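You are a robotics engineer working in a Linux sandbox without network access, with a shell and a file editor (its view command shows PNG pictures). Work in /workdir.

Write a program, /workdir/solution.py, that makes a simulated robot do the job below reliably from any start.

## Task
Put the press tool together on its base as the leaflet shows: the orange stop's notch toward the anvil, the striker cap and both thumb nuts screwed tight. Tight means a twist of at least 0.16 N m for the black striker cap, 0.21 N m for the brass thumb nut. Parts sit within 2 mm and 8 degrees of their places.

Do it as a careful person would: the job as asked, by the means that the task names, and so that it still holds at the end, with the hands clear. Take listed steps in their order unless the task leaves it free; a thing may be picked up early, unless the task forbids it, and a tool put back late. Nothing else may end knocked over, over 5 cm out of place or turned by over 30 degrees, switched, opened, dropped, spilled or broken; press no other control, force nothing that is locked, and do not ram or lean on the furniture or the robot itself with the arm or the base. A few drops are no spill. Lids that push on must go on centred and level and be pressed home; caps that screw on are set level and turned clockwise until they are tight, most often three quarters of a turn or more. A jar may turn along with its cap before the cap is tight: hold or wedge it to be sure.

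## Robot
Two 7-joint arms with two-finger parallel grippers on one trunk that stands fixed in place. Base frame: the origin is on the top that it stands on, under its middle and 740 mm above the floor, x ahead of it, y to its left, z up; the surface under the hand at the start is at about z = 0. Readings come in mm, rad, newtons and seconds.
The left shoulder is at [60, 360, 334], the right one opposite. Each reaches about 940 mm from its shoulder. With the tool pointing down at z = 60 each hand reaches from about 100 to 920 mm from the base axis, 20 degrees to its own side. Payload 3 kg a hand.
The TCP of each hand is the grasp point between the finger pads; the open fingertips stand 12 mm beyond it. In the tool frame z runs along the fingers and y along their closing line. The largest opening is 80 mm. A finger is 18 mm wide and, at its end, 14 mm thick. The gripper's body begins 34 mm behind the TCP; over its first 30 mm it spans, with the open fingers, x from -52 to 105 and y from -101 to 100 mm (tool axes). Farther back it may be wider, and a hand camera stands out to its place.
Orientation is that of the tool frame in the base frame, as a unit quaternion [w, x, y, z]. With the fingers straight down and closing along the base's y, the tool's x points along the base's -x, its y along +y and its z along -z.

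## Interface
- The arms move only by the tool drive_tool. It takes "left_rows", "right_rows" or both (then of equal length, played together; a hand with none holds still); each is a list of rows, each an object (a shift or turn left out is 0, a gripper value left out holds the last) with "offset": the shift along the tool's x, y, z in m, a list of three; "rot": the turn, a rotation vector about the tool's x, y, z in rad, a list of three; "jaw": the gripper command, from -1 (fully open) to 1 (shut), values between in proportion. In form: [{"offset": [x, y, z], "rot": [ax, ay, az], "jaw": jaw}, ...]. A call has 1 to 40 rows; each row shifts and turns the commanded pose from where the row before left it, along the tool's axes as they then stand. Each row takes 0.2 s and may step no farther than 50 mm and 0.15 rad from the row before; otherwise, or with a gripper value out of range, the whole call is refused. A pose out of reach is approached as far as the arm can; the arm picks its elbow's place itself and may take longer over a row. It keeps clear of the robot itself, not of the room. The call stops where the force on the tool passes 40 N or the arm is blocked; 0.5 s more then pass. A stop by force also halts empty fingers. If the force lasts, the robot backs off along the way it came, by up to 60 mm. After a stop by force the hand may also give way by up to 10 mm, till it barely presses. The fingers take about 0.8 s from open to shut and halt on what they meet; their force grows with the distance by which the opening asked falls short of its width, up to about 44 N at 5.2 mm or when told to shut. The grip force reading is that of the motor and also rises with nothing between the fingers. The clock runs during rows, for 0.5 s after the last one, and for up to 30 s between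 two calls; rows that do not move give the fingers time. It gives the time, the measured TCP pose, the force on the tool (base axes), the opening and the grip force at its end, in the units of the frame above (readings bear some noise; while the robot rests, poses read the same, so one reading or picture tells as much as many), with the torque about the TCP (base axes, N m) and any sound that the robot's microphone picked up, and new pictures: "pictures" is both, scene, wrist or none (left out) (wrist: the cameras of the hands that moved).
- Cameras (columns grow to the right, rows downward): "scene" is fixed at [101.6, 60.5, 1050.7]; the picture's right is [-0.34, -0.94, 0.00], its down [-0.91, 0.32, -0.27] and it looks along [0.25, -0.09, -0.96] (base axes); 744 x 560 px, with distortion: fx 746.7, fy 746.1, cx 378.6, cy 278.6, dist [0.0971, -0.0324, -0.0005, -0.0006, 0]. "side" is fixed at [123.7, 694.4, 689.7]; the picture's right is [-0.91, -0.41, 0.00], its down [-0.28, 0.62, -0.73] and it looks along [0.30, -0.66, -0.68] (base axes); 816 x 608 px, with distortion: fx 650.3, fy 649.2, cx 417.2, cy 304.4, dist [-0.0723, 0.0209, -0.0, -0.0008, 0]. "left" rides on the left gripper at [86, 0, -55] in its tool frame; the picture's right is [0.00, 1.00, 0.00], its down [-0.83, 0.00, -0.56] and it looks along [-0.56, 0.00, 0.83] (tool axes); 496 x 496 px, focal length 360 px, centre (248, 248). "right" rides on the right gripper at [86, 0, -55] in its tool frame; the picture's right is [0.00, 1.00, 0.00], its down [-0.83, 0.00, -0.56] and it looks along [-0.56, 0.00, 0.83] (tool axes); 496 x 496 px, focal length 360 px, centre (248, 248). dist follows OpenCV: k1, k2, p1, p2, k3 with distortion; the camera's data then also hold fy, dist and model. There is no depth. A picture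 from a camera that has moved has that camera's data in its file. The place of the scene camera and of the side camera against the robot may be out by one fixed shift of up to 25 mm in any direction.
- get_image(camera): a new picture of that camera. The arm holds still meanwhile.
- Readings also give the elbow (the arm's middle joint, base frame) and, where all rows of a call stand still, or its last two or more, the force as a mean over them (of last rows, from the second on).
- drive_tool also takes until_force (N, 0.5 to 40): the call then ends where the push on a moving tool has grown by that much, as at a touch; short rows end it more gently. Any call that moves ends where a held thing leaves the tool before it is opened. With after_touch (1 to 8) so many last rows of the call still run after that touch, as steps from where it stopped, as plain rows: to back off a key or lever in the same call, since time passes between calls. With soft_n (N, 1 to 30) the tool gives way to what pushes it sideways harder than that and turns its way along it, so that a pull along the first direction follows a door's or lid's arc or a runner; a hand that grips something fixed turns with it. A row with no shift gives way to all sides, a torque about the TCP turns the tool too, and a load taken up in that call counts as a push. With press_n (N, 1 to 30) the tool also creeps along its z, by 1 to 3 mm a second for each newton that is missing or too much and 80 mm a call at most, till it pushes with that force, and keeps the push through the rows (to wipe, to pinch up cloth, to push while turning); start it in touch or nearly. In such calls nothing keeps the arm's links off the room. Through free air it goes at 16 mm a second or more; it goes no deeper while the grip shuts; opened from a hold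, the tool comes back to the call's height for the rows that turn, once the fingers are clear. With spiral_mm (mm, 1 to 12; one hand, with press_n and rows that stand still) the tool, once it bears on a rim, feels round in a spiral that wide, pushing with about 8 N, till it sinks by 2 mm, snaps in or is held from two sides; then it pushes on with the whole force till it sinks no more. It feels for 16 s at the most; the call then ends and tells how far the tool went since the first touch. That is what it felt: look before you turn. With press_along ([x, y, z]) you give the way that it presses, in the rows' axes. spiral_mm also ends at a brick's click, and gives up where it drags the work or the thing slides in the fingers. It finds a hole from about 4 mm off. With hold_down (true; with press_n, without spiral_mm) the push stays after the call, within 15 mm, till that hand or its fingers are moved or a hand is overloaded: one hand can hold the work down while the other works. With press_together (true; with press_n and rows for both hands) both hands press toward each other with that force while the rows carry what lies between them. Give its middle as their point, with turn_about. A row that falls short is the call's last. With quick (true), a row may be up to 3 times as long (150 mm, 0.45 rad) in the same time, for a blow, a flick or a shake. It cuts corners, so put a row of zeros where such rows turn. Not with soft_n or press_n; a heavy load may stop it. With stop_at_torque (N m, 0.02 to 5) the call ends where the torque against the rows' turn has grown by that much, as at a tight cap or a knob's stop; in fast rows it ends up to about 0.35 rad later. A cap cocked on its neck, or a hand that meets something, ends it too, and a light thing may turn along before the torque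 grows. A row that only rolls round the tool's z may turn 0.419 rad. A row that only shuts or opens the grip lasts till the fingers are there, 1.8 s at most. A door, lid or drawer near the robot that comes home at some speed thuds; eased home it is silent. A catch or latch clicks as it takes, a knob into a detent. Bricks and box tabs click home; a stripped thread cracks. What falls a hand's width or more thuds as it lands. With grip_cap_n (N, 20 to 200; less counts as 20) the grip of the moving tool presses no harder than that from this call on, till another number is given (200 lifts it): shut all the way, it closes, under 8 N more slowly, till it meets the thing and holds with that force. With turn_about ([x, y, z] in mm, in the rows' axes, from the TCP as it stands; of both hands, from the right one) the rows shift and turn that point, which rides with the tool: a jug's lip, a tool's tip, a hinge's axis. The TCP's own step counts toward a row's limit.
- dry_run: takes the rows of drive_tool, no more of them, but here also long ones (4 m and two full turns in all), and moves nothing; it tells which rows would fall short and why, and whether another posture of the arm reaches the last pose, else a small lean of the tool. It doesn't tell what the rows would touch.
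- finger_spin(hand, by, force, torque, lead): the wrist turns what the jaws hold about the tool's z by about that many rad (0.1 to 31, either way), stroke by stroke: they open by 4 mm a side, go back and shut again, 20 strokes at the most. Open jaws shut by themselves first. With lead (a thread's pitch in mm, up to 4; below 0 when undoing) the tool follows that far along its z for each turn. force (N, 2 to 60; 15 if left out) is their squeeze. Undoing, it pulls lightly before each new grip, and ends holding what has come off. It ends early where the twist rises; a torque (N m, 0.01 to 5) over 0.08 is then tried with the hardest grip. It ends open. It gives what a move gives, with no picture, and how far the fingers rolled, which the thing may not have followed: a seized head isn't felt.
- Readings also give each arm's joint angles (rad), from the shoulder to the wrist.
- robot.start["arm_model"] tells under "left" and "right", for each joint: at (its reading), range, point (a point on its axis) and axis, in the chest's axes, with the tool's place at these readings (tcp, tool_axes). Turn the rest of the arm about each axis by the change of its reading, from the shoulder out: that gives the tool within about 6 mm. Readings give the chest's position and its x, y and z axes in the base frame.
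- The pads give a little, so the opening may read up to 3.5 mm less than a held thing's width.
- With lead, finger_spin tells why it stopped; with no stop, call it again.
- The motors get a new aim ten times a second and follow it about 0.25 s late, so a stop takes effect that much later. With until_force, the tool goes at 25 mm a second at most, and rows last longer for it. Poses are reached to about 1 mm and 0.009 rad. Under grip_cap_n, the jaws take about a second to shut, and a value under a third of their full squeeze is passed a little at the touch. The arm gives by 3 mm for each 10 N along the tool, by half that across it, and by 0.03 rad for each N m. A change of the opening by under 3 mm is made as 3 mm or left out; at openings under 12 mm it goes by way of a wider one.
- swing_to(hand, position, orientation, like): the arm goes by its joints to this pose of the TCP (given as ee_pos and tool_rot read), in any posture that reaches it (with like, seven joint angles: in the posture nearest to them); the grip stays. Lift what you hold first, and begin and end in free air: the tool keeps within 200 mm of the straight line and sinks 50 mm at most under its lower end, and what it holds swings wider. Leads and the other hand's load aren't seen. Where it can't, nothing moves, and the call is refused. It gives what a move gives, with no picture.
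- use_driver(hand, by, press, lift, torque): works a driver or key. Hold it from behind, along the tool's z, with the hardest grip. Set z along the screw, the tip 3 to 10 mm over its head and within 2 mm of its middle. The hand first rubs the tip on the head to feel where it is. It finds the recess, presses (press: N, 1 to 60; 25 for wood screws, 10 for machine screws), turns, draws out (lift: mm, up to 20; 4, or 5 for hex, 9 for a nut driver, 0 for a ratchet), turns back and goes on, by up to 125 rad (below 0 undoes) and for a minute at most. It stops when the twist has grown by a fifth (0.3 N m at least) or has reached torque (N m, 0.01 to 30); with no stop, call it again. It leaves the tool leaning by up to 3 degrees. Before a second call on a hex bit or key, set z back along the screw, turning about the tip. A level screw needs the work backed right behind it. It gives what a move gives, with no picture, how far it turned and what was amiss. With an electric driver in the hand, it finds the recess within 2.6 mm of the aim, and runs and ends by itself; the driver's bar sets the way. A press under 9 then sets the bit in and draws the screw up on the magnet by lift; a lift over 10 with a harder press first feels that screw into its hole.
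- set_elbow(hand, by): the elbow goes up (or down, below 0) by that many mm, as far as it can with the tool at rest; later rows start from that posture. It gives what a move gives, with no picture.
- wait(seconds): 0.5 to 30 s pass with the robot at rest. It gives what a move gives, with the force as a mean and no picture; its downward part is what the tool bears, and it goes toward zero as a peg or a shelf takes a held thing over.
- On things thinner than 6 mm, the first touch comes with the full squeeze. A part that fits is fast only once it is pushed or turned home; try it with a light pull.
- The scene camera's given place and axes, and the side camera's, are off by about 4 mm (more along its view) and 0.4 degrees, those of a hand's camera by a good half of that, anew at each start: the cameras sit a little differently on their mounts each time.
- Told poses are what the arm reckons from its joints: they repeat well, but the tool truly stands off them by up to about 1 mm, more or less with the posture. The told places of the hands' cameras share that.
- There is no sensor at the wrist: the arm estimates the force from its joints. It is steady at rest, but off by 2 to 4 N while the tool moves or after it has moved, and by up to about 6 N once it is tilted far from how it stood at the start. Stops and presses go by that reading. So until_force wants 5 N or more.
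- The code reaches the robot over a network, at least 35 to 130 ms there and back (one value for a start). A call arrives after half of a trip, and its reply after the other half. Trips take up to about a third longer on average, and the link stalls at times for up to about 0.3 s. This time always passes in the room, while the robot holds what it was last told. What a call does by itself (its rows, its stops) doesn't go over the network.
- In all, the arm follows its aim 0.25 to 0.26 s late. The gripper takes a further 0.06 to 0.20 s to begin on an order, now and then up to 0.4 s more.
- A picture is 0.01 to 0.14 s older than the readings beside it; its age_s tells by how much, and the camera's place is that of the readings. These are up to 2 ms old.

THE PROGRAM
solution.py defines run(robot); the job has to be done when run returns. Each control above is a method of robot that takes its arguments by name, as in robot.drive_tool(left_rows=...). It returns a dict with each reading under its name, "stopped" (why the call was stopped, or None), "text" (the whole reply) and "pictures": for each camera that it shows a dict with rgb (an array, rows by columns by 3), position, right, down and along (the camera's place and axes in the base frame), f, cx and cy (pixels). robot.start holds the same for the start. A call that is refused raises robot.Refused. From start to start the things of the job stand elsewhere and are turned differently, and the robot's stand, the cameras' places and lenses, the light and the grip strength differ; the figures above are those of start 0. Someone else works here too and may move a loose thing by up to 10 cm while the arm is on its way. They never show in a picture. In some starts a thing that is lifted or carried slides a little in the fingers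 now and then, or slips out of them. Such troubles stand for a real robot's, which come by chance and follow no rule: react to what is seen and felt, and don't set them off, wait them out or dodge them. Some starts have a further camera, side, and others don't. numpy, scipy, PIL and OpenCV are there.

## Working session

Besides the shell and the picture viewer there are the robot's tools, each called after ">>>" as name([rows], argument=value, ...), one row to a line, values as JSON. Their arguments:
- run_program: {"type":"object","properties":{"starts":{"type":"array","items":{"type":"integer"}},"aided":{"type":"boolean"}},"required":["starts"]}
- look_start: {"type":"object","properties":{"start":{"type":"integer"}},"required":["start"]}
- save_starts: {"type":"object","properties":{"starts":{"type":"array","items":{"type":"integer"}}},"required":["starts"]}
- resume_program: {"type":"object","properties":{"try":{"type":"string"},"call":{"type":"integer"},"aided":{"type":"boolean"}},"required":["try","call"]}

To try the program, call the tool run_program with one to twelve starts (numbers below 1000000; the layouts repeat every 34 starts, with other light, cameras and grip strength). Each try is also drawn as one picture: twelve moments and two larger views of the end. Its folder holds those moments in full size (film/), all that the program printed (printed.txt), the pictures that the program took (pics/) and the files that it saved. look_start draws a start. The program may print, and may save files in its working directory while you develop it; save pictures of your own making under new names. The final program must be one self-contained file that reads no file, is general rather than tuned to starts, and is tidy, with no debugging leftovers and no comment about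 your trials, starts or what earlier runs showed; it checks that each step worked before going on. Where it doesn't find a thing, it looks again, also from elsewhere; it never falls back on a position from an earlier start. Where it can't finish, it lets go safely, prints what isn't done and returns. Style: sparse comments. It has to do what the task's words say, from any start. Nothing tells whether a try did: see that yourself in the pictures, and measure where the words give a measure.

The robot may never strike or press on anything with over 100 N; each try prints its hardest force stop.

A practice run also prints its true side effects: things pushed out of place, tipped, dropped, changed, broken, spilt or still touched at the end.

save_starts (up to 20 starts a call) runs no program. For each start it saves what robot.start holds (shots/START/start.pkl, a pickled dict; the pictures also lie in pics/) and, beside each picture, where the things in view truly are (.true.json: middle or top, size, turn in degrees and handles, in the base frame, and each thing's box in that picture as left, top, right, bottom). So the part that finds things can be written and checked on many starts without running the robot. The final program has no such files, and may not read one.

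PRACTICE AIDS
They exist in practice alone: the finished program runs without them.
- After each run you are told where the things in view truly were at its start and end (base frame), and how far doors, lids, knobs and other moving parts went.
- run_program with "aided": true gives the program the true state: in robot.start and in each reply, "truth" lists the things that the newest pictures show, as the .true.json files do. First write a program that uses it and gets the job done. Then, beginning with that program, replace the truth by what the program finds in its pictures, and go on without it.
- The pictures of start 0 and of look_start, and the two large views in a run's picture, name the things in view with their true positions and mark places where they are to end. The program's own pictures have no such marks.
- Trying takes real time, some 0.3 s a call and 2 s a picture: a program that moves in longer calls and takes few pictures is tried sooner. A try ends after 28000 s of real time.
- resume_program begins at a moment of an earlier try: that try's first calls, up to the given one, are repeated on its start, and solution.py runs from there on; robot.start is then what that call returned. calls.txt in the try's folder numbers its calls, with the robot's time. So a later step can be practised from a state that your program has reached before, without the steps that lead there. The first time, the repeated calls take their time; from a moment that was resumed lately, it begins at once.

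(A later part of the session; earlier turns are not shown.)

```bash
cd /workdir; cat src/20_arm.py src/25_plan.py
```

```text
# ---------------------------------------------------------------- arm kinematics

UPPER_ARM = vec(82.5, 0, 316)
FOREARM = vec(-82.5, 0, 384)
WRIST_TO_TCP = vec(-88, 0, 207)

# Balls round the links: the joint whose frame carries each, its centre there and its radius.
SHOULDER_BALLS = [(0, 0, y, 0, 58) for y in (-72, -25, 25, 72)] + [(0, 0, -45, -75, 55), (1, 0, 45, 75, 55)]
UPPER_BALLS = ([(2, 0, 0, z, 57) for z in (120, 165, 210)] + [(2, 40, 35, 265, 55)]
               + [(3, 0, y, 0, 56) for y in (-55, 0, 55)] + [(3, -45, -30, 50, 55)])
FORE_BALLS = ([(3, -82.5, 0, z, 57) for z in (110, 160)] + [(4, 0, -35, -175, 52)]
              + [(4, 0, -80, z, 36) for z in (-140, -100, -60)])
WRIST_BALLS = ([(4, 0, y, 0, 50) for y in (-80, -40, 5)] + [(5, -45, 0, 0, 48)]
               + [(5, -88, 0, z, 47) for z in (-35, 5, 45, 75)])
LINK_BALLS = np.array(SHOULDER_BALLS + UPPER_BALLS + FORE_BALLS + WRIST_BALLS, float)
FIRST_UPPER = len(SHOULDER_BALLS)
FIRST_FORE = FIRST_UPPER + len(UPPER_BALLS)
FIRST_WRIST = FIRST_FORE + len(FORE_BALLS)


class Arm:
    """Kinematics of one arm. Postures use the right arm's signs and may come in batches."""

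    def __init__(self, model, chest):
        self.shoulder = np.add(chest, model["point"][0])
        side = np.sign(model["axis"][0][2])
        self.signs = vec(side, 1, side, 1, side, 1, side)
        self.low, self.high = np.sort(np.array(model["range"]) * self.signs[:, None], axis=1).T

    def frames(self, q):
        """Places and turns of the seven joints; the last is the tool's."""
        rots = [rot_z(q[..., 0])]
        for i in range(1, 7):
            rots.append(rots[-1] @ (rot_y if i % 2 else rot_z)(q[..., i]))
        elbow = self.shoulder + rots[2] @ UPPER_ARM
        wrist = elbow + rots[3] @ FOREARM
        shoulder = np.broadcast_to(self.shoulder, elbow.shape)
        places = [shoulder, shoulder, shoulder, elbow, wrist, wrist, wrist + rots[5] @ WRIST_TO_TCP]
        return np.stack(places, -2), np.stack(rots, -3)

    def tool(self, q):
        places, rots = self.frames(q)
        return Pose(places[6], rots[6])

    def balls(self, q):
        places, rots = self.frames(q)
        joint = LINK_BALLS[:, 0].astype(int)
        return places[..., joint, :] + apply(rots[..., joint, :, :], LINK_BALLS[:, 1:4])

    def slack(self, q):
        return np.minimum(q - self.low, self.high - q).min(-1)

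    def postures(self, pose, step=0.05):
        """All postures that reach a pose, sampled along the last joint."""
        q7 = np.tile(np.arange(self.low[6], self.high[6], step), 2)
        branch = np.repeat([1, -1], len(q7) // 2)
        rot6 = pose.rot @ rot_z(-q7)
        span = apply(rot6.transpose(0, 2, 1), pose.pos - self.shoulder) - WRIST_TO_TCP
        upper, fore = np.linalg.norm(UPPER_ARM), np.linalg.norm(FOREARM)
        straight = np.arctan2(UPPER_ARM[0], UPPER_ARM[2]) - np.arctan2(FOREARM[0], FOREARM[2])
        with np.errstate(invalid="ignore"):
            q4 = straight + np.arccos(((span ** 2).sum(1) - upper ** 2 - fore ** 2) / (2 * upper * fore))
            span4 = rot_y(-q4) @ UPPER_ARM + FOREARM
            q6 = branch * np.arccos(span4[:, 2] / np.hypot(span[:, 0], span[:, 2]))
        q6 = wrap(q6 - np.arctan2(span[:, 0], span[:, 2]))
        span5 = apply(rot_y(q6), span)
        q5 = wrap(np.arctan2(span4[:, 1], span4[:, 0]) - np.arctan2(span5[:, 1], span5[:, 0]))
        rot3 = rot6 @ rot_y(-q6) @ rot_z(-q5) @ rot_y(-q4)
        found = []
        for s in (1, -1):
            q1 = np.arctan2(s * rot3[:, 1, 2], s * rot3[:, 0, 2])
            q2 = s * np.arccos(np.clip(rot3[:, 2, 2], -1, 1))
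            q3 = np.arctan2(s * rot3[:, 2, 1], -s * rot3[:, 2, 0])
            found.append(np.stack([q1, q2, q3, q4, q5, q6, q7], 1))
        found = np.concatenate(found)
        found = found[np.isfinite(found).all(1)]
        return found[self.slack(found) > 0]

    def follow(self, q, pose):
        """The postures nearest to q that reach a nearby pose, and which of them do."""
        for _ in range(5):
            places, rots = self.frames(q)
            miss = np.c_[(pose.pos - places[:, 6]) / 300, to_rotvec(pose.rot @ rots[:, 6].transpose(0, 2, 1))]
            if np.abs(miss).max() < 2e-3:
                break
            axes = np.stack([rots[:, i, :, 1 if i % 2 else 2] for i in range(7)], 1)
            slopes = np.concatenate([np.cross(axes, places[:, 6:] - places) / 300, axes], -1)
            gram = slopes.transpose(0, 2, 1) @ slopes + 1e-4 * np.eye(6)
            q = q + np.clip((slopes @ np.linalg.solve(gram, miss[..., None]))[..., 0], -0.3, 0.3)
        return q, np.abs(miss).max(1) < 2e-3

    def hops(self, a, b):
        """Cuts the straight way between two postures into parts along which the tool's tilt changes evenly."""
        share = np.linspace(0, 1, 9)[:, None]
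        ups = self.frames(a + share * (b - a))[1][:, 6, 2]
        if np.linalg.norm(ups - unit(ups[0] + share * (ups[-1] - ups[0])), axis=1).max() < 0.14:
            return [b]
        return self.hops(a, (a + b) / 2) + self.hops((a + b) / 2, b)


# ---------------------------------------------------------------- clearance and planning

def box_balls(x, y, z, radius, spacing):
    """Balls that line the faces of a box given by its three spans."""
    axes = [np.linspace(lo + radius, hi - radius, max(int(np.ceil((hi - lo - 2 * radius) / spacing)), 1) + 1)
            for lo, hi in map(sorted, (x, y, z))]
    grid = np.stack(np.meshgrid(*axes), -1).reshape(-1, 3)
    grid = grid[((grid == grid.min(0)) | (grid == grid.max(0))).any(1)]
    return np.c_[grid, np.full(len(grid), radius)]


HAND_BODY = np.concatenate([
    box_balls((-21, 21), (-103, 103), (-52, -34), 7, 9),
    box_balls((-22, 22), (-103, 103), (-118, -44), 21, 14),
    box_balls((-32, 32), (-45, 45), (-125, -70), 24, 16),
    box_balls((-52, -28), (-16, 16), (-83, -44), 2, 8),
    box_balls((75, 111), (-16, 16), (-86, -49), 4, 8),
    [(x, 0, -95 + (x - 28) * 0.39, 8) for x in range(28, 85, 6)]])
HAND_CORE = np.array([(0, y, z, 24) for y in (-80, -40, 0, 40, 80) for z in (-55, -92)]
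                     + [(93, 0, -67, 22), (55, 0, -84, 10), (-40, 0, -62, 22), (0, 0, -10, 24)], float)
HAND_MIDDLE, HAND_RADIUS = vec(0, 0, -50), 135.0
FAR = 40.0


@functools.lru_cache(maxsize=64)
def finger_balls(gap):
    return np.concatenate([box_balls((-half, half), (s * (gap / 2 + inner), s * (gap / 2 + outer)), z, 2, 6) for s in (1, -1)
                           for half, inner, outer, z in ((9, 0, 15, (-5, 12)), (10, 6, 21, (-14, -4)), (10.5, 10, 27, (-34, -13)))])


def hand_balls(gap, load=None):
    """The hand in the tool's frame, with a held thing whose pose is given in that frame."""
    balls = [HAND_BODY, finger_balls(gap)]
    for solid in load.shape.solids if load else ():
        ring = solid.outline(8.0)[0]
        balls += [np.c_[load.pose(ring + z * UP), np.zeros(len(ring))] for z in (solid.z0, solid.z1)]
    return np.concatenate(balls)


def fixture(solids, pose, doubt):
    return Thing("fixture", pose, doubt, Shape(solids))


def arm_mount(shoulder, doubt):
    return fixture([drum(76, 0, 25), drum(67, 0, 90), drum(58, 0, 270), Solid(75, 92, 25, 0, 15, x=-78),
                    Solid(70, 66, 25, 0, 95, x=-75)], flat_pose(*shoulder[:2]), doubt)


MAST = [fixture([drum(50, 0, 80), Solid(82, 27, 4, 96, 118, x=-8)], Pose(), 10.0),
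        fixture([Solid(17, 17, 3, 0, 720)], Pose((0, 0, 116), rot_y(-0.2)), 14.0),
        fixture([Solid(60, 110, 10, 810, 920, x=-130)], Pose(), 14.0)]


class Room:
    """What is known of the table: its bounds and the things on it."""

    def __init__(self):
        self.right_wall, self.back_wall = -490.0, 690.0
        self.things = []

    def of(self, kind):
        return [t for t in self.things if t.kind == kind]

    def wall_gap(self, points):
        return np.minimum(points[..., 1] - self.right_wall, self.back_wall - points[..., 0])


def body_balls(arm, q):
    return np.r_[np.c_[arm.balls(q), LINK_BALLS[:, 4]], np.c_[arm.tool(q)(HAND_CORE[:, :3]), HAND_CORE[:, 3]]]


PARKED = [vec(turn, back, 0, bend, 0, wrist, 0) for back, bend, wrist in ((-0.35, 1.75, 1.5), (-0.45, 1.0, 1.9))
          for turn in (0, -0.7, 0.7, -1.4, 1.4)]


class Obstacles:
    """The solids of some things, each with an upright box round it for a quick first test."""

    def __init__(self, things):
        pairs = [(thing, solid) for thing in things for solid in thing.shape.solids]
        self.solids = [(thing.pose.inverse(), solid, thing.doubt) for thing, solid in pairs]
        self.centres = np.array([thing.pose(solid.centre) for thing, solid in pairs])
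        self.halves = np.array([np.abs(thing.pose.rot) @ solid.half + thing.doubt + FAR for thing, solid in pairs])

    def gap(self, points, radii):
        """The least distance of each batch of balls, or FAR."""
        flat, sizes = points.reshape(-1, 3), np.tile(radii, len(points))
        low, high = (np.ascontiguousarray(flat.T) + s * sizes for s in (-1, 1))
        first, last, gaps = self.centres - self.halves, self.centres + self.halves, np.full(len(flat), FAR)
        for k in np.flatnonzero(((first < high.max(1)) & (last > low.min(1))).all(1)):
            near = np.flatnonzero(((first[k, :, None] < high) & (last[k, :, None] > low)).all(0))
            if len(near):
                inverse, solid, doubt = self.solids[k]
                gaps[near] = np.minimum(gaps[near], solid.distance(inverse(flat[near])) - doubt - sizes[near])
        return gaps.reshape(len(points), -1).min(1)


class Planner:
    """Finds postures and ways for one arm. With no posture given, the other arm is taken to make way."""

    def __init__(self, arm, room, other_arm, other_q=None, skip=()):
        self.arm, self.room = arm, room
        self.mount = Obstacles([arm_mount(arm.shoulder, 35.0)])
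        self.obstacles = Obstacles(MAST + [arm_mount(other_arm.shoulder, 47.0)] + [t for t in room.things if t not in skip])
        self.other = body_balls(other_arm, PARKED[0])[:FIRST_UPPER + 3] if other_q is None else body_balls(other_arm, other_q)
        self.other[:FIRST_UPPER, 3] += 17

    def other_gap(self, points):
        squares = (points ** 2).sum(-1)[..., None] - 2 * points @ self.other[:, :3].T + (self.other[:, :3] ** 2).sum(1)
        return (np.sqrt(np.maximum(squares, 0)) - self.other[:, 3]).min(-1) - 24

    def hand_gap(self, places, rots, balls):
        """Clearance of the hand at a batch of tool poses; the table counts only when it is touched."""
        points, radii = places[:, None] + balls[:, :3] @ rots.transpose(0, 2, 1), balls[:, 3]
        over_table = (points[..., 2] - radii).min(1)
        gap = np.minimum(self.obstacles.gap(points, radii), self.mount.gap(points, radii))
        gap = np.minimum(gap, (self.room.wall_gap(points) - radii).min(1))
        near = self.other_gap(places + rots @ HAND_MIDDLE) < HAND_RADIUS + gap
        gap[near] = np.minimum(gap[near], (self.other_gap(points[near]) - radii).min(1))
        return np.where(over_table < -0.01, over_table, gap)

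    def arm_gap(self, q):
        """Clearance of the links at a batch of postures, from the room and from the robot."""
        centres, radii = self.arm.balls(q), LINK_BALLS[:, 4]
        moving, sizes = centres[:, FIRST_UPPER:], radii[FIRST_UPPER:]
        gap = (np.min([self.room.wall_gap(moving), moving[..., 2] - 30, self.other_gap(moving)], axis=0) - sizes).min(1)
        gap = np.min([gap, self.obstacles.gap(moving, sizes), self.mount.gap(centres[:, FIRST_FORE:], radii[FIRST_FORE:])], axis=0)
        places, rots = self.arm.frames(q)
        ends = np.concatenate([centres[:, FIRST_WRIST:], places[:, 6:] + HAND_CORE[:, :3] @ rots[:, 6].transpose(0, 2, 1)], 1)
        near = slice(0, FIRST_UPPER + 3)
        apart = np.linalg.norm(ends[:, :, None] - centres[:, None, near], axis=-1)
        own = apart - np.r_[radii[FIRST_WRIST:], HAND_CORE[:, 3]][:, None] - radii[near]
        return np.minimum(gap, (own - np.where(np.arange(near.stop) < FIRST_UPPER, 34, 10)).min((1, 2)))

    def gap(self, q, balls):
        places, rots = self.arm.frames(q)
        return np.minimum(self.arm_gap(q), self.hand_gap(places[:, 6], rots[:, 6], balls))

    def strain(self, q, gap=FAR):
        """How awkward postures are."""
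        twisted = 0.35 * np.abs(q[:, 2]) + 0.45 * np.abs(q[:, 4]) + 0.15 * np.abs(q[:, 0])
        stretched = 2 * np.maximum(1.0 - q[:, 3], 0)
        return twisted + stretched + 8 * np.maximum(0.25 - self.arm.slack(q), 0) + 0.04 * (FAR - gap)

    def fit_postures(self, pose):
        q = self.arm.postures(pose, 0.03)
        return q[(self.arm.slack(q) > 0.05) & (q[:, 3] > 0.62)]

    def least_cost(self, pose, now):
        """About the least that it can cost to reach a pose."""
        q = self.fit_postures(pose)
        return (self.strain(q) + 0.08 * np.abs(q - now).sum(1)).min(initial=np.inf)

    def reach(self, poses, balls, now, limit):
        """The cost and the first posture of the best way to run through poses, or None if it is over the limit."""
        steps = [poses[0]]
        for a, b in zip(poses, poses[1:]):
            length, angle = a.apart(b)
            count = int(max(length / 35, angle / 0.3)) + 1
            steps += [a.toward(b, (i + 1) / count) for i in range(count)]
        hand = self.hand_gap(np.array([p.pos for p in steps]), np.array([p.rot for p in steps]), balls).min()
        if hand < 0:
            return None
        tightness = 3 / (1.5 + hand)
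        q = self.fit_postures(steps[-1])
        q = q[self.strain(q) + tightness < limit]
        cost = np.zeros(len(q))
        for pose in steps[::-1]:
            if not len(q):
                return None
            q, good = self.arm.follow(q, pose)
            gap = self.arm_gap(q)
            cost = np.maximum(cost, self.strain(q, gap))
            order = np.argsort(cost)
            order = order[(good & (gap > 0) & (self.arm.slack(q) > 0.05) & (cost + tightness < limit))[order]]
            keep = np.r_[order[:6], order[6::max(len(order) // 14, 1)]]
            q, cost = q[keep], cost[keep]
        cost = cost + 0.08 * np.abs(q - now).sum(1) + tightness
        return (cost.min(), q[cost.argmin()]) if (cost < limit).any() else None

    def swing_is_clear(self, a, b, balls, margins):
        """Whether the straight way between two postures is clear and keeps the tool near its chord."""
        share = np.linspace(0, 1, int(np.abs(b - a).max() / 0.05) + 3)
        q = a + share[:, None] * (b - a)
        places = self.arm.frames(q)[0][:, 6]
        chord = places[0] + share[:, None] * (places[-1] - places[0])
        if np.linalg.norm(places - chord, axis=1).max() > 170 or places[:, 2].min() < places[[0, -1], 2].min() - 35:
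            return False
        travel = np.abs(b - a).max() * share
        wanted = np.minimum(np.minimum(margins[0] - 2 + 12 * travel, margins[1] - 2 + 12 * travel[::-1]), 14)
        return all((self.gap(q[k::3], balls) > wanted[k::3]).all() for k in (1, 2, 0))

    def waypoints(self, start, goal, spread, rng):
        """Postures over both ends and strewn about the way between them, half of them tilted like the ends."""
        share = np.r_[0, 1, np.clip(rng.uniform(-0.1, 1.1, 60), 0, 1)][:, None]
        q = start + share * (goal - start)
        q[2:] += rng.normal(0, spread, (60, 7)) * (0.7, 0.5, 0.7, 0.5, 1.0, 0.6, 0.7)
        places, rots = (values[:, 6] for values in self.arm.frames(q))
        up = apply(rots, unit(rots[0, 2] + share * (rots[1, 2] - rots[0, 2])))
        places[2:, 2] = np.maximum(places[:2, 2].min(), 110) + spread * 200 * rng.random(60)
        places[:2, 2] += spread * 130
        tidy = self.arm.follow(q, Pose(places, from_rotvec(np.cross(up, UP)) @ rots))[0]
        q = np.r_[tidy[:2], rng.permutation(np.r_[tidy[2:32], q[32:]])]
        q = np.clip(q, self.arm.low + 0.07, self.arm.high - 0.07)
        return q[self.arm.frames(q)[0][:, 6, 2] > 70]

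    def route(self, start, goal, balls, rng):
        """Postures to swing through from start to goal, or None."""
        nodes, blocked = np.array([start, goal]), set()
        for spread in (0, 0.4, 0.25, 0.9, 1.6):
            if spread:
                extra = self.waypoints(start, goal, spread, rng)
                nodes = np.r_[nodes, extra[self.gap(extra, balls) > 10][:26]]
            margins = self.gap(nodes, balls)
            places, rots = (values[:, 6] for values in self.arm.frames(nodes))
            toll = 0.4 + np.maximum(places[:, 2] - max(places[:2, 2].max(), 150), 0) / 200
            toll += 2 * np.linalg.norm(rots[:, None, 2] - rots[:2, 2], axis=-1).min(1)
            length = np.linalg.norm(nodes[:, None] - nodes, axis=-1)
            queue, done, budget = [(length[0, 1], 0.0, (0,))], set(), len(blocked) + 200
            while queue and len(blocked) < budget:
                _, spent, path = heapq.heappop(queue)
                last, hop = path[-1], list(path[-2:])
                if last in done or path[-2:] in blocked:
                    continue
                if last and not self.swing_is_clear(*nodes[hop], balls, margins[hop]):
                    blocked.add(path[-2:])
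                    continue
                if last == 1:
                    return list(nodes[list(path[1:])])
                done.add(last)
                for n in set(range(len(nodes))) - done:
                    cost = spent + length[last, n] + toll[n] * (n != 1)
                    heapq.heappush(queue, (cost + 1.5 * length[n, 1], cost, path + (n,)))
        return None
```

```bash
cd /workdir; cat src/30_picture.py src/40_hand.py src/45_rig.py
```

```text
# ---------------------------------------------------------------- pictures and edge fitting

def sample(image, pixels, outside=0):
    """Image values at pixel positions of any batch shape."""
    flat = pixels.reshape(-1, 2).astype(np.float32)
    count = len(flat)
    flat = np.resize(flat, (count // 1024 + 1, 1024, 2))
    values = cv2.remap(image, flat, None, cv2.INTER_LINEAR, borderValue=(outside,) * 4)
    return values.reshape((-1,) + image.shape[2:])[:count].reshape(pixels.shape[:-1] + image.shape[2:])


def told_place(data):
    return Pose(data["position"], Rotation.from_matrix(np.c_[data["right"], data["down"], data["along"]]).as_matrix())


class Picture:
    """A camera picture with its colours taken relative to the green table top."""

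    def __init__(self, data, place, table=None):
        self.place = place
        self.focal, self.centre = data["f"], vec(data["cx"], data["cy"]) - 0.5
        rgb = np.asarray(data["rgb"], np.float32)
        self.size = vec(*rgb.shape[1::-1])
        self.blockers = []
        coarse = np.dstack(np.meshgrid(*[np.arange(1.5, n, 4) for n in self.size]))
        self.floor = self.onto(coarse, 0.0)
        self.open = self.rays(coarse)[..., 2] < -0.15
        smooth = cv2.GaussianBlur(rgb, (0, 0), 1.0)
        self.table = self.table_colour(smooth, table)
        log = np.log((smooth + 8) / (self.table + 8))
        self.colours = cv2.merge([log[..., 0] - log[..., 1], log[..., 2] - log[..., 1], log[..., 1]])
        r, g, b = cv2.split(cv2.GaussianBlur(rgb, (0, 0), 0.8) / self.table)
        channels = cv2.merge([(r + g + b) / 3, 1.5 * (r - g), 1.5 * (b - g)])
        dx, dy = (cv2.Scharr(channels, -1, *order) / 32 for order in ((1, 0), (0, 1)))
        self.tensor = cv2.merge([(dx * dx).sum(2), (dx * dy).sum(2), (dy * dy).sum(2)])

    def table_colour(self, smooth, known):
        colours = smooth[2::4, 2::4][self.open & (self.floor[..., 0] > -60) & (self.floor[..., 0] < 700)]
        chroma = np.log((colours[:, [0, 2]] + 8) / (colours[:, 1:2] + 8))
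        if known is None:
            green = (chroma.mean(1) < -0.08) & (np.abs(chroma[:, 0] - chroma[:, 1]) < 0.25)
        else:
            green = np.linalg.norm(chroma - np.log((known[[0, 2]] + 8) / (known[1] + 8)), axis=1) < 0.06
        green &= colours[:, 1] > 50
        self.sees_table = green.sum() > 300
        if not self.sees_table:
            return vec(135, 148, 127).astype(np.float32) if known is None else known
        level = np.median(colours[green, 1])
        red, blue = (level + 8) * np.exp(np.median(chroma[green], 0)) - 8
        return vec(red, level, blue).astype(np.float32)

    def project(self, points):
        local = (points - self.place.pos) @ self.place.rot
        depth = local[..., 2:]
        plane = np.where(depth > 0.3 * np.linalg.norm(local, axis=-1, keepdims=True),
                         local[..., :2] / np.maximum(depth, 1e-3), 9.0)
        return plane * self.focal + self.centre

    def rays(self, pixels):
        plane = (np.asarray(pixels, float) - self.centre) / self.focal
        return np.concatenate([plane, np.ones_like(plane[..., :1])], -1) @ self.place.rot.T

    def onto(self, pixels, z):
        """Where the pixels' rays meet a level plane."""
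        rays = self.rays(pixels)
        return self.place.pos + rays * (z - self.place.pos[2]) / np.minimum(rays[..., 2:], -1e-3)

    def inside(self, pixels, margin=3):
        return ((pixels > margin) & (pixels < self.size - 1 - margin)).all(-1)

    def without(self, *things):
        """The same picture, leaving out of account whatever these things hide."""
        view = copy.copy(self)
        for thing in things:
            hidden = thing.hides(self.floor.reshape(-1, 3), self.place.pos).reshape(self.open.shape)
            if hidden.any():
                view.blockers, view.open = view.blockers + [thing], view.open & ~hidden
        return view

    def shows(self, points):
        """Which points lie in the frame and behind nothing."""
        shown = self.inside(self.project(points))
        for thing in self.blockers if shown.any() else ():
            shown &= ~thing.hides(points, self.place.pos)
        return shown

    def mm_per_pixel(self, point):
        return max((point - self.place.pos) @ self.place.rot[:, 2], 1.0) / self.focal

    def edge_strength(self, pixels, normals):
        """Colour change across the given edge normals, less the change along them."""
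        xx, xy, yy = np.moveaxis(sample(self.tensor, pixels), -1, 0)
        nx, ny = normals[..., 0], normals[..., 1]
        across = np.maximum(xx * nx * nx + 2 * xy * nx * ny + yy * ny * ny, 0)
        return np.sqrt(across) - np.sqrt(np.maximum(xx + yy - across, 0))

    def edges_of(self, shape, pose):
        """The visible edge points of a shape, their pixels and their normals in the picture."""
        points, tangents = shape.edges(pose.inverse()(self.place.pos))
        points, tangents = pose(points), tangents @ pose.rot.T
        shown = self.shows(points)
        points, tangents = points[shown], tangents[shown]
        pixels = self.project(points)
        along = unit(self.project(points + 0.1 * tangents) - pixels)
        return points, pixels, np.c_[along[:, 1], -along[:, 0]]

    def find_edges(self, pixels, normals, reach):
        """Offsets in pixels to the nearest strong edges along the normals, and a weight for each."""
        steps = np.arange(-reach, reach + 0.01, 0.5)
        profile = self.edge_strength(pixels[:, None] + steps[:, None] * normals[:, None], normals[:, None])
        left, peak, right = profile[:, :-2], profile[:, 1:-1], profile[:, 2:]
        merit = np.where((peak >= left) & (peak > right), np.sqrt(np.clip(peak, 0, 0.25)), 0)
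        merit = merit * np.exp(-0.5 * (steps[1:-1] / (0.6 * reach)) ** 2)
        best = np.arange(len(pixels)), merit.argmax(1)
        left, peak, right = left[best], peak[best], right[best]
        offset = steps[1:-1][best[1]] + 0.25 * (left - right) / np.minimum(left - 2 * peak + right, -1e-6)
        weight = np.clip((peak - 0.008) / 0.03, 0, 1) * (merit[best] > 0)
        return np.where(weight > 0, offset, 0), weight


def freedoms(shifts=(), turns=()):
    """Directions in which a fit may move a thing, each scaled by how far it is likely to go."""
    return np.array([np.r_[s, 0, 0, 0] for s in shifts] + [np.r_[0, 0, 0, t] for t in turns], float).T


def on_table(shape, spread=20.0):
    return freedoms(spread * np.eye(3)[:2], [] if shape.round else [UP * spread / shape.radius])


class Fit:
    """Moves a shape until its edges lie on edges of the pictures.

    `share` is the part of the visible edge points that found an edge, `count` their number
    and `error` the likely error along each freedom, as a part of its scale.
    """

    def __init__(self, shape, pose, pictures, free, reaches, pivot=None, anchor=None):
        pivot = shape.height / 2 * UP if pivot is None else pivot
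        anchor = anchor or pose
        centre = anchor(pivot)
        state = np.linalg.pinv(free) @ np.r_[pose(pivot) - centre, to_rotvec(pose.rot @ anchor.rot.T)]
        for reach in np.repeat(reaches, 2):
            rows, offsets, weights = [], [], []
            for picture in pictures:
                points, pixels, normals = picture.edges_of(shape, pose)
                offset, weight = picture.find_edges(pixels, normals, reach)
                slope = np.stack([((picture.project(points + 0.1 * e) - pixels) * normals).sum(1) * 10 for e in np.eye(3)], 1)
                rows.append(np.c_[slope, np.cross(points - pose(pivot), slope)] @ free)
                offsets.append(offset)
                weights.append(weight)
            rows, offsets, weights = map(np.concatenate, (rows, offsets, weights))
            step = np.zeros(len(state))
            for scale in reach * vec(0.5, 0.35, 0.25, 0.25):
                trust = weights / (1 + ((offsets - rows @ step) / scale) ** 2) ** 2 / (2 * scale) ** 2
                normal = rows.T @ (rows * trust[:, None]) + np.eye(len(state))
                step = np.linalg.solve(normal, rows.T @ (trust * offsets) - state)
            state += step
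            change = free @ state
            rot = from_rotvec(change[3:]) @ anchor.rot
            pose = Pose(centre + change[:3] - rot @ pivot, rot)
        self.pose, self.count = pose, len(offsets)
        self.share = (np.minimum(2 * weights, 1) * (np.abs(offsets - rows @ step) < 1.1)).sum() / max(self.count, 1)
        self.error = np.sqrt(np.diag(np.linalg.inv(normal)))


def slide(shape, pose, pictures, shifts):
    """The pose after that shift, of those given, which lays the shape's edges best on the pictures' edges."""
    total = -1e-3 * np.linalg.norm(shifts, axis=1)
    for picture in pictures:
        points, _, normals = picture.edges_of(shape, pose)
        every = len(points) // 90 + 1
        points, normals = points[::every], normals[::every]
        strength = picture.edge_strength(picture.project(points + shifts[:, None]), normals)
        total += np.tanh(strength / 0.04).sum(1)
    return pose.moved(shifts[total.argmax()])


def grid(radius, step, axes=np.eye(3)[:2]):
    line = np.arange(-int(radius / step), int(radius / step) + 1) * step
    cells = np.stack(np.meshgrid(*[line] * len(axes)), -1).reshape(-1, len(axes))
    return cells[np.linalg.norm(cells, axis=1) <= radius] @ np.asarray(axes)


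# ---------------------------------------------------------------- hands

CAMERA_MOUNT = Pose((86, 0, -55), rot_y(-np.arcsin(0.5623)) @ rot_z(np.pi / 2))
OPEN = 80.0
OPEN_PADS = Shape([], [stroke(*[(x, s * y, z) for x, y, z in line], step=0.7) for s in (1, -1) for line in (
    ((8.7, 43.5, 9.5), (8.7, 49, 9.5)), ((8.7, 49.4, 9), (8.7, 49.5, -3)), ((6, 49.3, -4.8), (-7.5, 49.3, -4.8)),
    ((-10.15, 49, -4.8), (-10.15, 41, -4.8)), ((-8.7, 40.15, -4), (-8.7, 40.15, 1)))])


def finger_shape(gap):
    return Shape([Solid(half, (outer - inner) / 2, 0, z0, z1, y=s * (gap + inner + outer) / 2) for s in (1, -1)
                  for half, inner, outer, z0, z1 in ((9, 0, 15.5, -5, 12), (10, 9, 22, -14, -4), (10.5, 12, 27, -34, -13))])


class Links:
    """An arm as a chain of balls that hide things in pictures."""

    def __init__(self, balls):
        self.balls = balls

    def hides(self, points, eye):
        centres, length = self.balls[:, :3] - eye, np.linalg.norm(points - eye, axis=1, keepdims=True)
        along = (points - eye) / length @ centres.T
        return ((along > 0) & (along < length) & ((centres ** 2).sum(1) - along ** 2 < self.balls[:, 3] ** 2)).any(1)


class Hand:
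    """One arm with its gripper and camera."""

    def __init__(self, rig, name):
        self.rig, self.name = rig, name
        self.arm = Arm(rig.reading["arm_model"][name], rig.reading["chest position"])
        self.aim = self.pose
        self.mount, self.mount_share = CAMERA_MOUNT, 0.5
        self.table = None
        self.load = None

    def read(self, key):
        return np.array(self.rig.reading[f"{self.name}_{key}"], float)

    @property
    def pose(self):
        return Pose(self.read("ee_pos"), Rotation.from_quat(np.roll(self.read("tool_rot"), -1)).as_matrix())

    @property
    def q(self):
        return self.read("joint angles") * self.arm.signs

    @property
    def gap(self):
        return float(self.read("finger_gap"))

    def balls(self):
        return hand_balls(self.gap, self.load)

    def rows(self, start, poses, step):
        rows = []
        for goal in poses:
            length, angle = start.apart(goal)
            count = int(max(length / step, angle / 0.13)) + 1
            for i in range(count):
                a, b = start.toward(goal, i / count), start.toward(goal, (i + 1) / count)
                change = a.inverse() @ b
                rows.append({"offset": (change.pos / 1000).tolist(), "rot": to_rotvec(change.rot).tolist()})
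            start = goal
        return rows

    def drive(self, rows, goal=None, **options):
        """Plays rows; returns why they stopped early, or None."""
        for first in range(0, len(rows), 40):
            stopped = self.rig.call("drive_tool", **{f"{self.name}_rows": rows[first:first + 40]}, **options)
            if stopped:
                break
        if not stopped and goal and np.any(np.greater(goal.apart(self.pose), (7, 0.08))):
            stopped = "fell short"
        self.aim = self.pose if stopped or goal is None else goal
        return stopped

    def move(self, *poses, step=30.0, gap=None, **options):
        """Goes through poses on straight lines."""
        rows = self.rows(self.aim, poses, step)
        if gap is not None:
            rows[0]["jaw"] = 1 - gap / 40
        return self.drive(rows, poses[-1], **options)

    def must_move(self, *poses, **options):
        stopped = self.move(*poses, **options)
        if stopped:
            raise Trouble(f"the {self.name} hand did not get through: {stopped}")

    def shift(self, by, **options):
        return self.move(self.aim.moved(by), **options)

    def roll(self, angle, feed, **options):
        """Turns the tool about its z while feeding along it."""
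        count = int(abs(angle) / 0.41) + 1
        rows = [{"rot": [0, 0, angle / count], "offset": [0, 0, feed / count / 1000]}] * count
        return self.drive(rows, self.aim @ flat_pose(0, 0, feed, angle), **options)

    def roll_to(self, pose):
        change = self.aim.inverse() @ pose
        if self.roll(change.yaw, change.pos[2]):
            raise Trouble(f"the {self.name} hand could not roll back")

    def settle(self, pose, point=(0, 0, 0)):
        """Corrects the aim until a point of the tool stands where the pose puts it."""
        for tolerance in (0.5, 0.7):
            now = self.pose
            miss, turn = pose(point) - now(point), to_rotvec(pose.rot @ now.rot.T)
            if np.linalg.norm(miss * (1, 1, 0.5)) < tolerance and np.linalg.norm(turn) < 0.012:
                break
            rot = from_rotvec(0.8 * turn) @ self.aim.rot
            self.must_move(Pose(self.aim(point) + 0.7 * miss - rot @ point, rot))

    def set_jaws(self, gap):
        self.drive([{"jaw": 1 - min(gap, OPEN) / 40}], self.aim)

    def swing(self, q):
        pose = self.arm.tool(q)
        stopped = self.rig.call("swing_to", hand=self.name, position=pose.pos.tolist(), like=(q * self.arm.signs).tolist(),
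                                orientation=np.roll(Rotation.from_matrix(pose.rot).as_quat(), 1).tolist())
        self.aim = self.pose if stopped else pose
        return stopped

    def calibrate(self, data):
        """Finds where the camera sits from the dark outlines of the open pads."""
        grey = np.mean(data["rgb"], axis=2)
        around = np.concatenate([(8.7, y, 2) + grid(9, 1.0, np.eye(3)[1:]) for y in (45, -45)])
        levels = sample(cv2.blur(grey, (3, 3)), Picture(data, CAMERA_MOUNT).project(around))
        for dark in np.maximum(np.percentile(levels, (25, 40)), 5):
            outlines = Picture(dict(data, rgb=np.dstack([50 * np.clip(grey / dark, 1.2, 2.2)] * 3)), CAMERA_MOUNT)
            guess = slide(OPEN_PADS, Pose(), [outlines], grid(9.5, 0.7, np.eye(3)))
            fit = Fit(OPEN_PADS, guess, [outlines], freedoms(5 * np.eye(3)), (4, 3, 2.5))
            if fit.share > self.mount_share:
                self.mount, self.mount_share = CAMERA_MOUNT.moved(-fit.pose.pos), fit.share

    def picture(self, data=None):
        """A picture whose camera place follows from the tool's; `tool` holds the tool's pose."""
        data = data or self.rig.robot.get_image(camera=self.name)["pictures"][self.name]
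        if self.gap > OPEN - 0.4 and self.mount_share < 0.93:
            self.calibrate(data)
        tool = Pose(self.read("ee_pos"), told_place(data).rot @ CAMERA_MOUNT.rot.T)
        picture = Picture(data, tool @ self.mount, self.table)
        if picture.sees_table:
            self.table = picture.table
        picture.tool = tool
        robot = [Thing("fingers", tool, shape=finger_shape(self.gap))] + MAST
        for hand in self.rig.hands:
            links = body_balls(hand.arm, hand.q)
            robot += [Links(links[:FIRST_WRIST] if hand is self else links), arm_mount(hand.arm.shoulder, 0)]
        return picture.without(*robot)


class Leg:
    """Poses that a hand runs through with a given opening, and the pose of the part at the last of them.

    Once it is planned, `hand` is the hand and `q` its posture at the first pose.
    """

    def __init__(self, cost, poses, gap, part=None):
        self.cost, self.poses, self.gap, self.part = cost, poses, gap, part
        self.hand = self.q = None


def best_leg(planner, hand, options, limit=np.inf):
    """The cheapest of the legs that the arm can run, or None."""
    best = None
    least = {end: planner.least_cost(end, hand.q) for end in {option.poses[-1] for option in options}}
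    for option in sorted(options, key=lambda leg: leg.cost + least[leg.poses[-1]]):
        if option.cost + least[option.poses[-1]] + 0.2 >= limit:
            break
        found = planner.reach(option.poses, hand_balls(option.gap), hand.q, limit - option.cost)
        if found:
            best = copy.copy(option)
            best.cost, best.hand, best.q = found[0] + option.cost, hand, found[1]
            limit = best.cost
    return best


class Rig:
    """The robot, its latest readings and what it knows of the room."""

    def __init__(self, robot):
        self.robot, self.reading = robot, dict(robot.start)
        self.hands = [Hand(self, name) for name in ("left", "right")]
        self.room = Room()
        self.rng = np.random.default_rng(0)

    def call(self, control, **arguments):
        """Runs a control; returns why it was stopped or refused, or None."""
        try:
            reply = getattr(self.robot, control)(**arguments)
        except self.robot.Refused as refusal:
            return f"refused: {refusal}"
        self.reading.update(reply)
        return reply["stopped"]

    def other(self, hand):
        return self.hands[hand is self.hands[0]]

    def planner(self, hand, skip=(), as_it_stands=False):
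        other = self.other(hand)
        return Planner(hand.arm, self.room, other.arm, other.q if as_it_stands else None, skip)

    def make_way(self, hand, postures):
        """Parks the other arm, if need be, clear of the postures that this one is to take."""
        other = self.other(hand)
        wanted = np.concatenate([body_balls(hand.arm, q) for q in [hand.q] + list(postures)])

        def room_left(q):
            balls = body_balls(other.arm, q)[FIRST_UPPER + 3:]
            apart = np.linalg.norm(balls[:, None, :3] - wanted[:, :3], axis=-1) - balls[:, 3:] - wanted[:, 3]
            return min(apart.min(), 130)

        best = room_left(other.q) + 30
        if best < 130 or other.pose.pos[2] < 300:
            clear = self.planner(other).gap(np.array(PARKED), other.balls()) > 20
            for q in sorted(itertools.compress(PARKED, clear), key=lambda q: -room_left(q)):
                if (room_left(q) > best or other.pose.pos[2] < 300) and self.swing(other, q):
                    break

    def swing(self, hand, goal):
        """Takes an arm to a posture by a clear way; False if there is none."""
        for _ in range(4):
            if np.abs(hand.q - goal).max() < 0.03:
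                return True
            route = self.planner(hand, as_it_stands=True).route(hand.q, goal, hand.balls(), self.rng)
            if route is None:
                return False
            if hand.load:
                route = [q for a, b in zip([hand.q] + route, route) for q in hand.arm.hops(a, b)]
            for q in route:
                stopped = hand.swing(q)
                if stopped and not stopped.startswith("refused"):
                    raise Trouble(f"the {hand.name} arm was stopped on its way: {stopped}")
                if stopped or q is not route[-1] and np.abs(hand.arm.balls(hand.q) - hand.arm.balls(q)).max() > 40:
                    break
            else:
                return True
        return False

    def go(self, hand, goal, later=()):
        self.make_way(hand, [goal, *later])
        if not self.swing(hand, goal):
            raise Trouble(f"the {hand.name} arm finds no clear way")

    def look_at(self, target, distance, bearing=None, hands=None):
        """A list with a picture of a spot, looking along the bearing if an arm can; empty if no arm gets there."""
        options = []
        for lean, yaw in itertools.product((-0.3, 0.0), np.arange(12) * np.pi / 6):
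            rot = rot_z(yaw) @ TOOL_DOWN @ rot_y(lean)
            tool = Pose(target - rot @ CAMERA_MOUNT(distance * UP), rot)
            options.append(Leg(0 if bearing is None else 1.5 * abs(wrap(yaw - bearing)), [tool], OPEN))
        legs = [best_leg(self.planner(hand), hand, options) for hand in hands or self.hands if not hand.load]
        for leg in sorted(filter(None, legs), key=lambda leg: leg.cost):
            self.make_way(leg.hand, [leg.q])
            if self.swing(leg.hand, leg.q):
                return [leg.hand.picture()]
        return []
```

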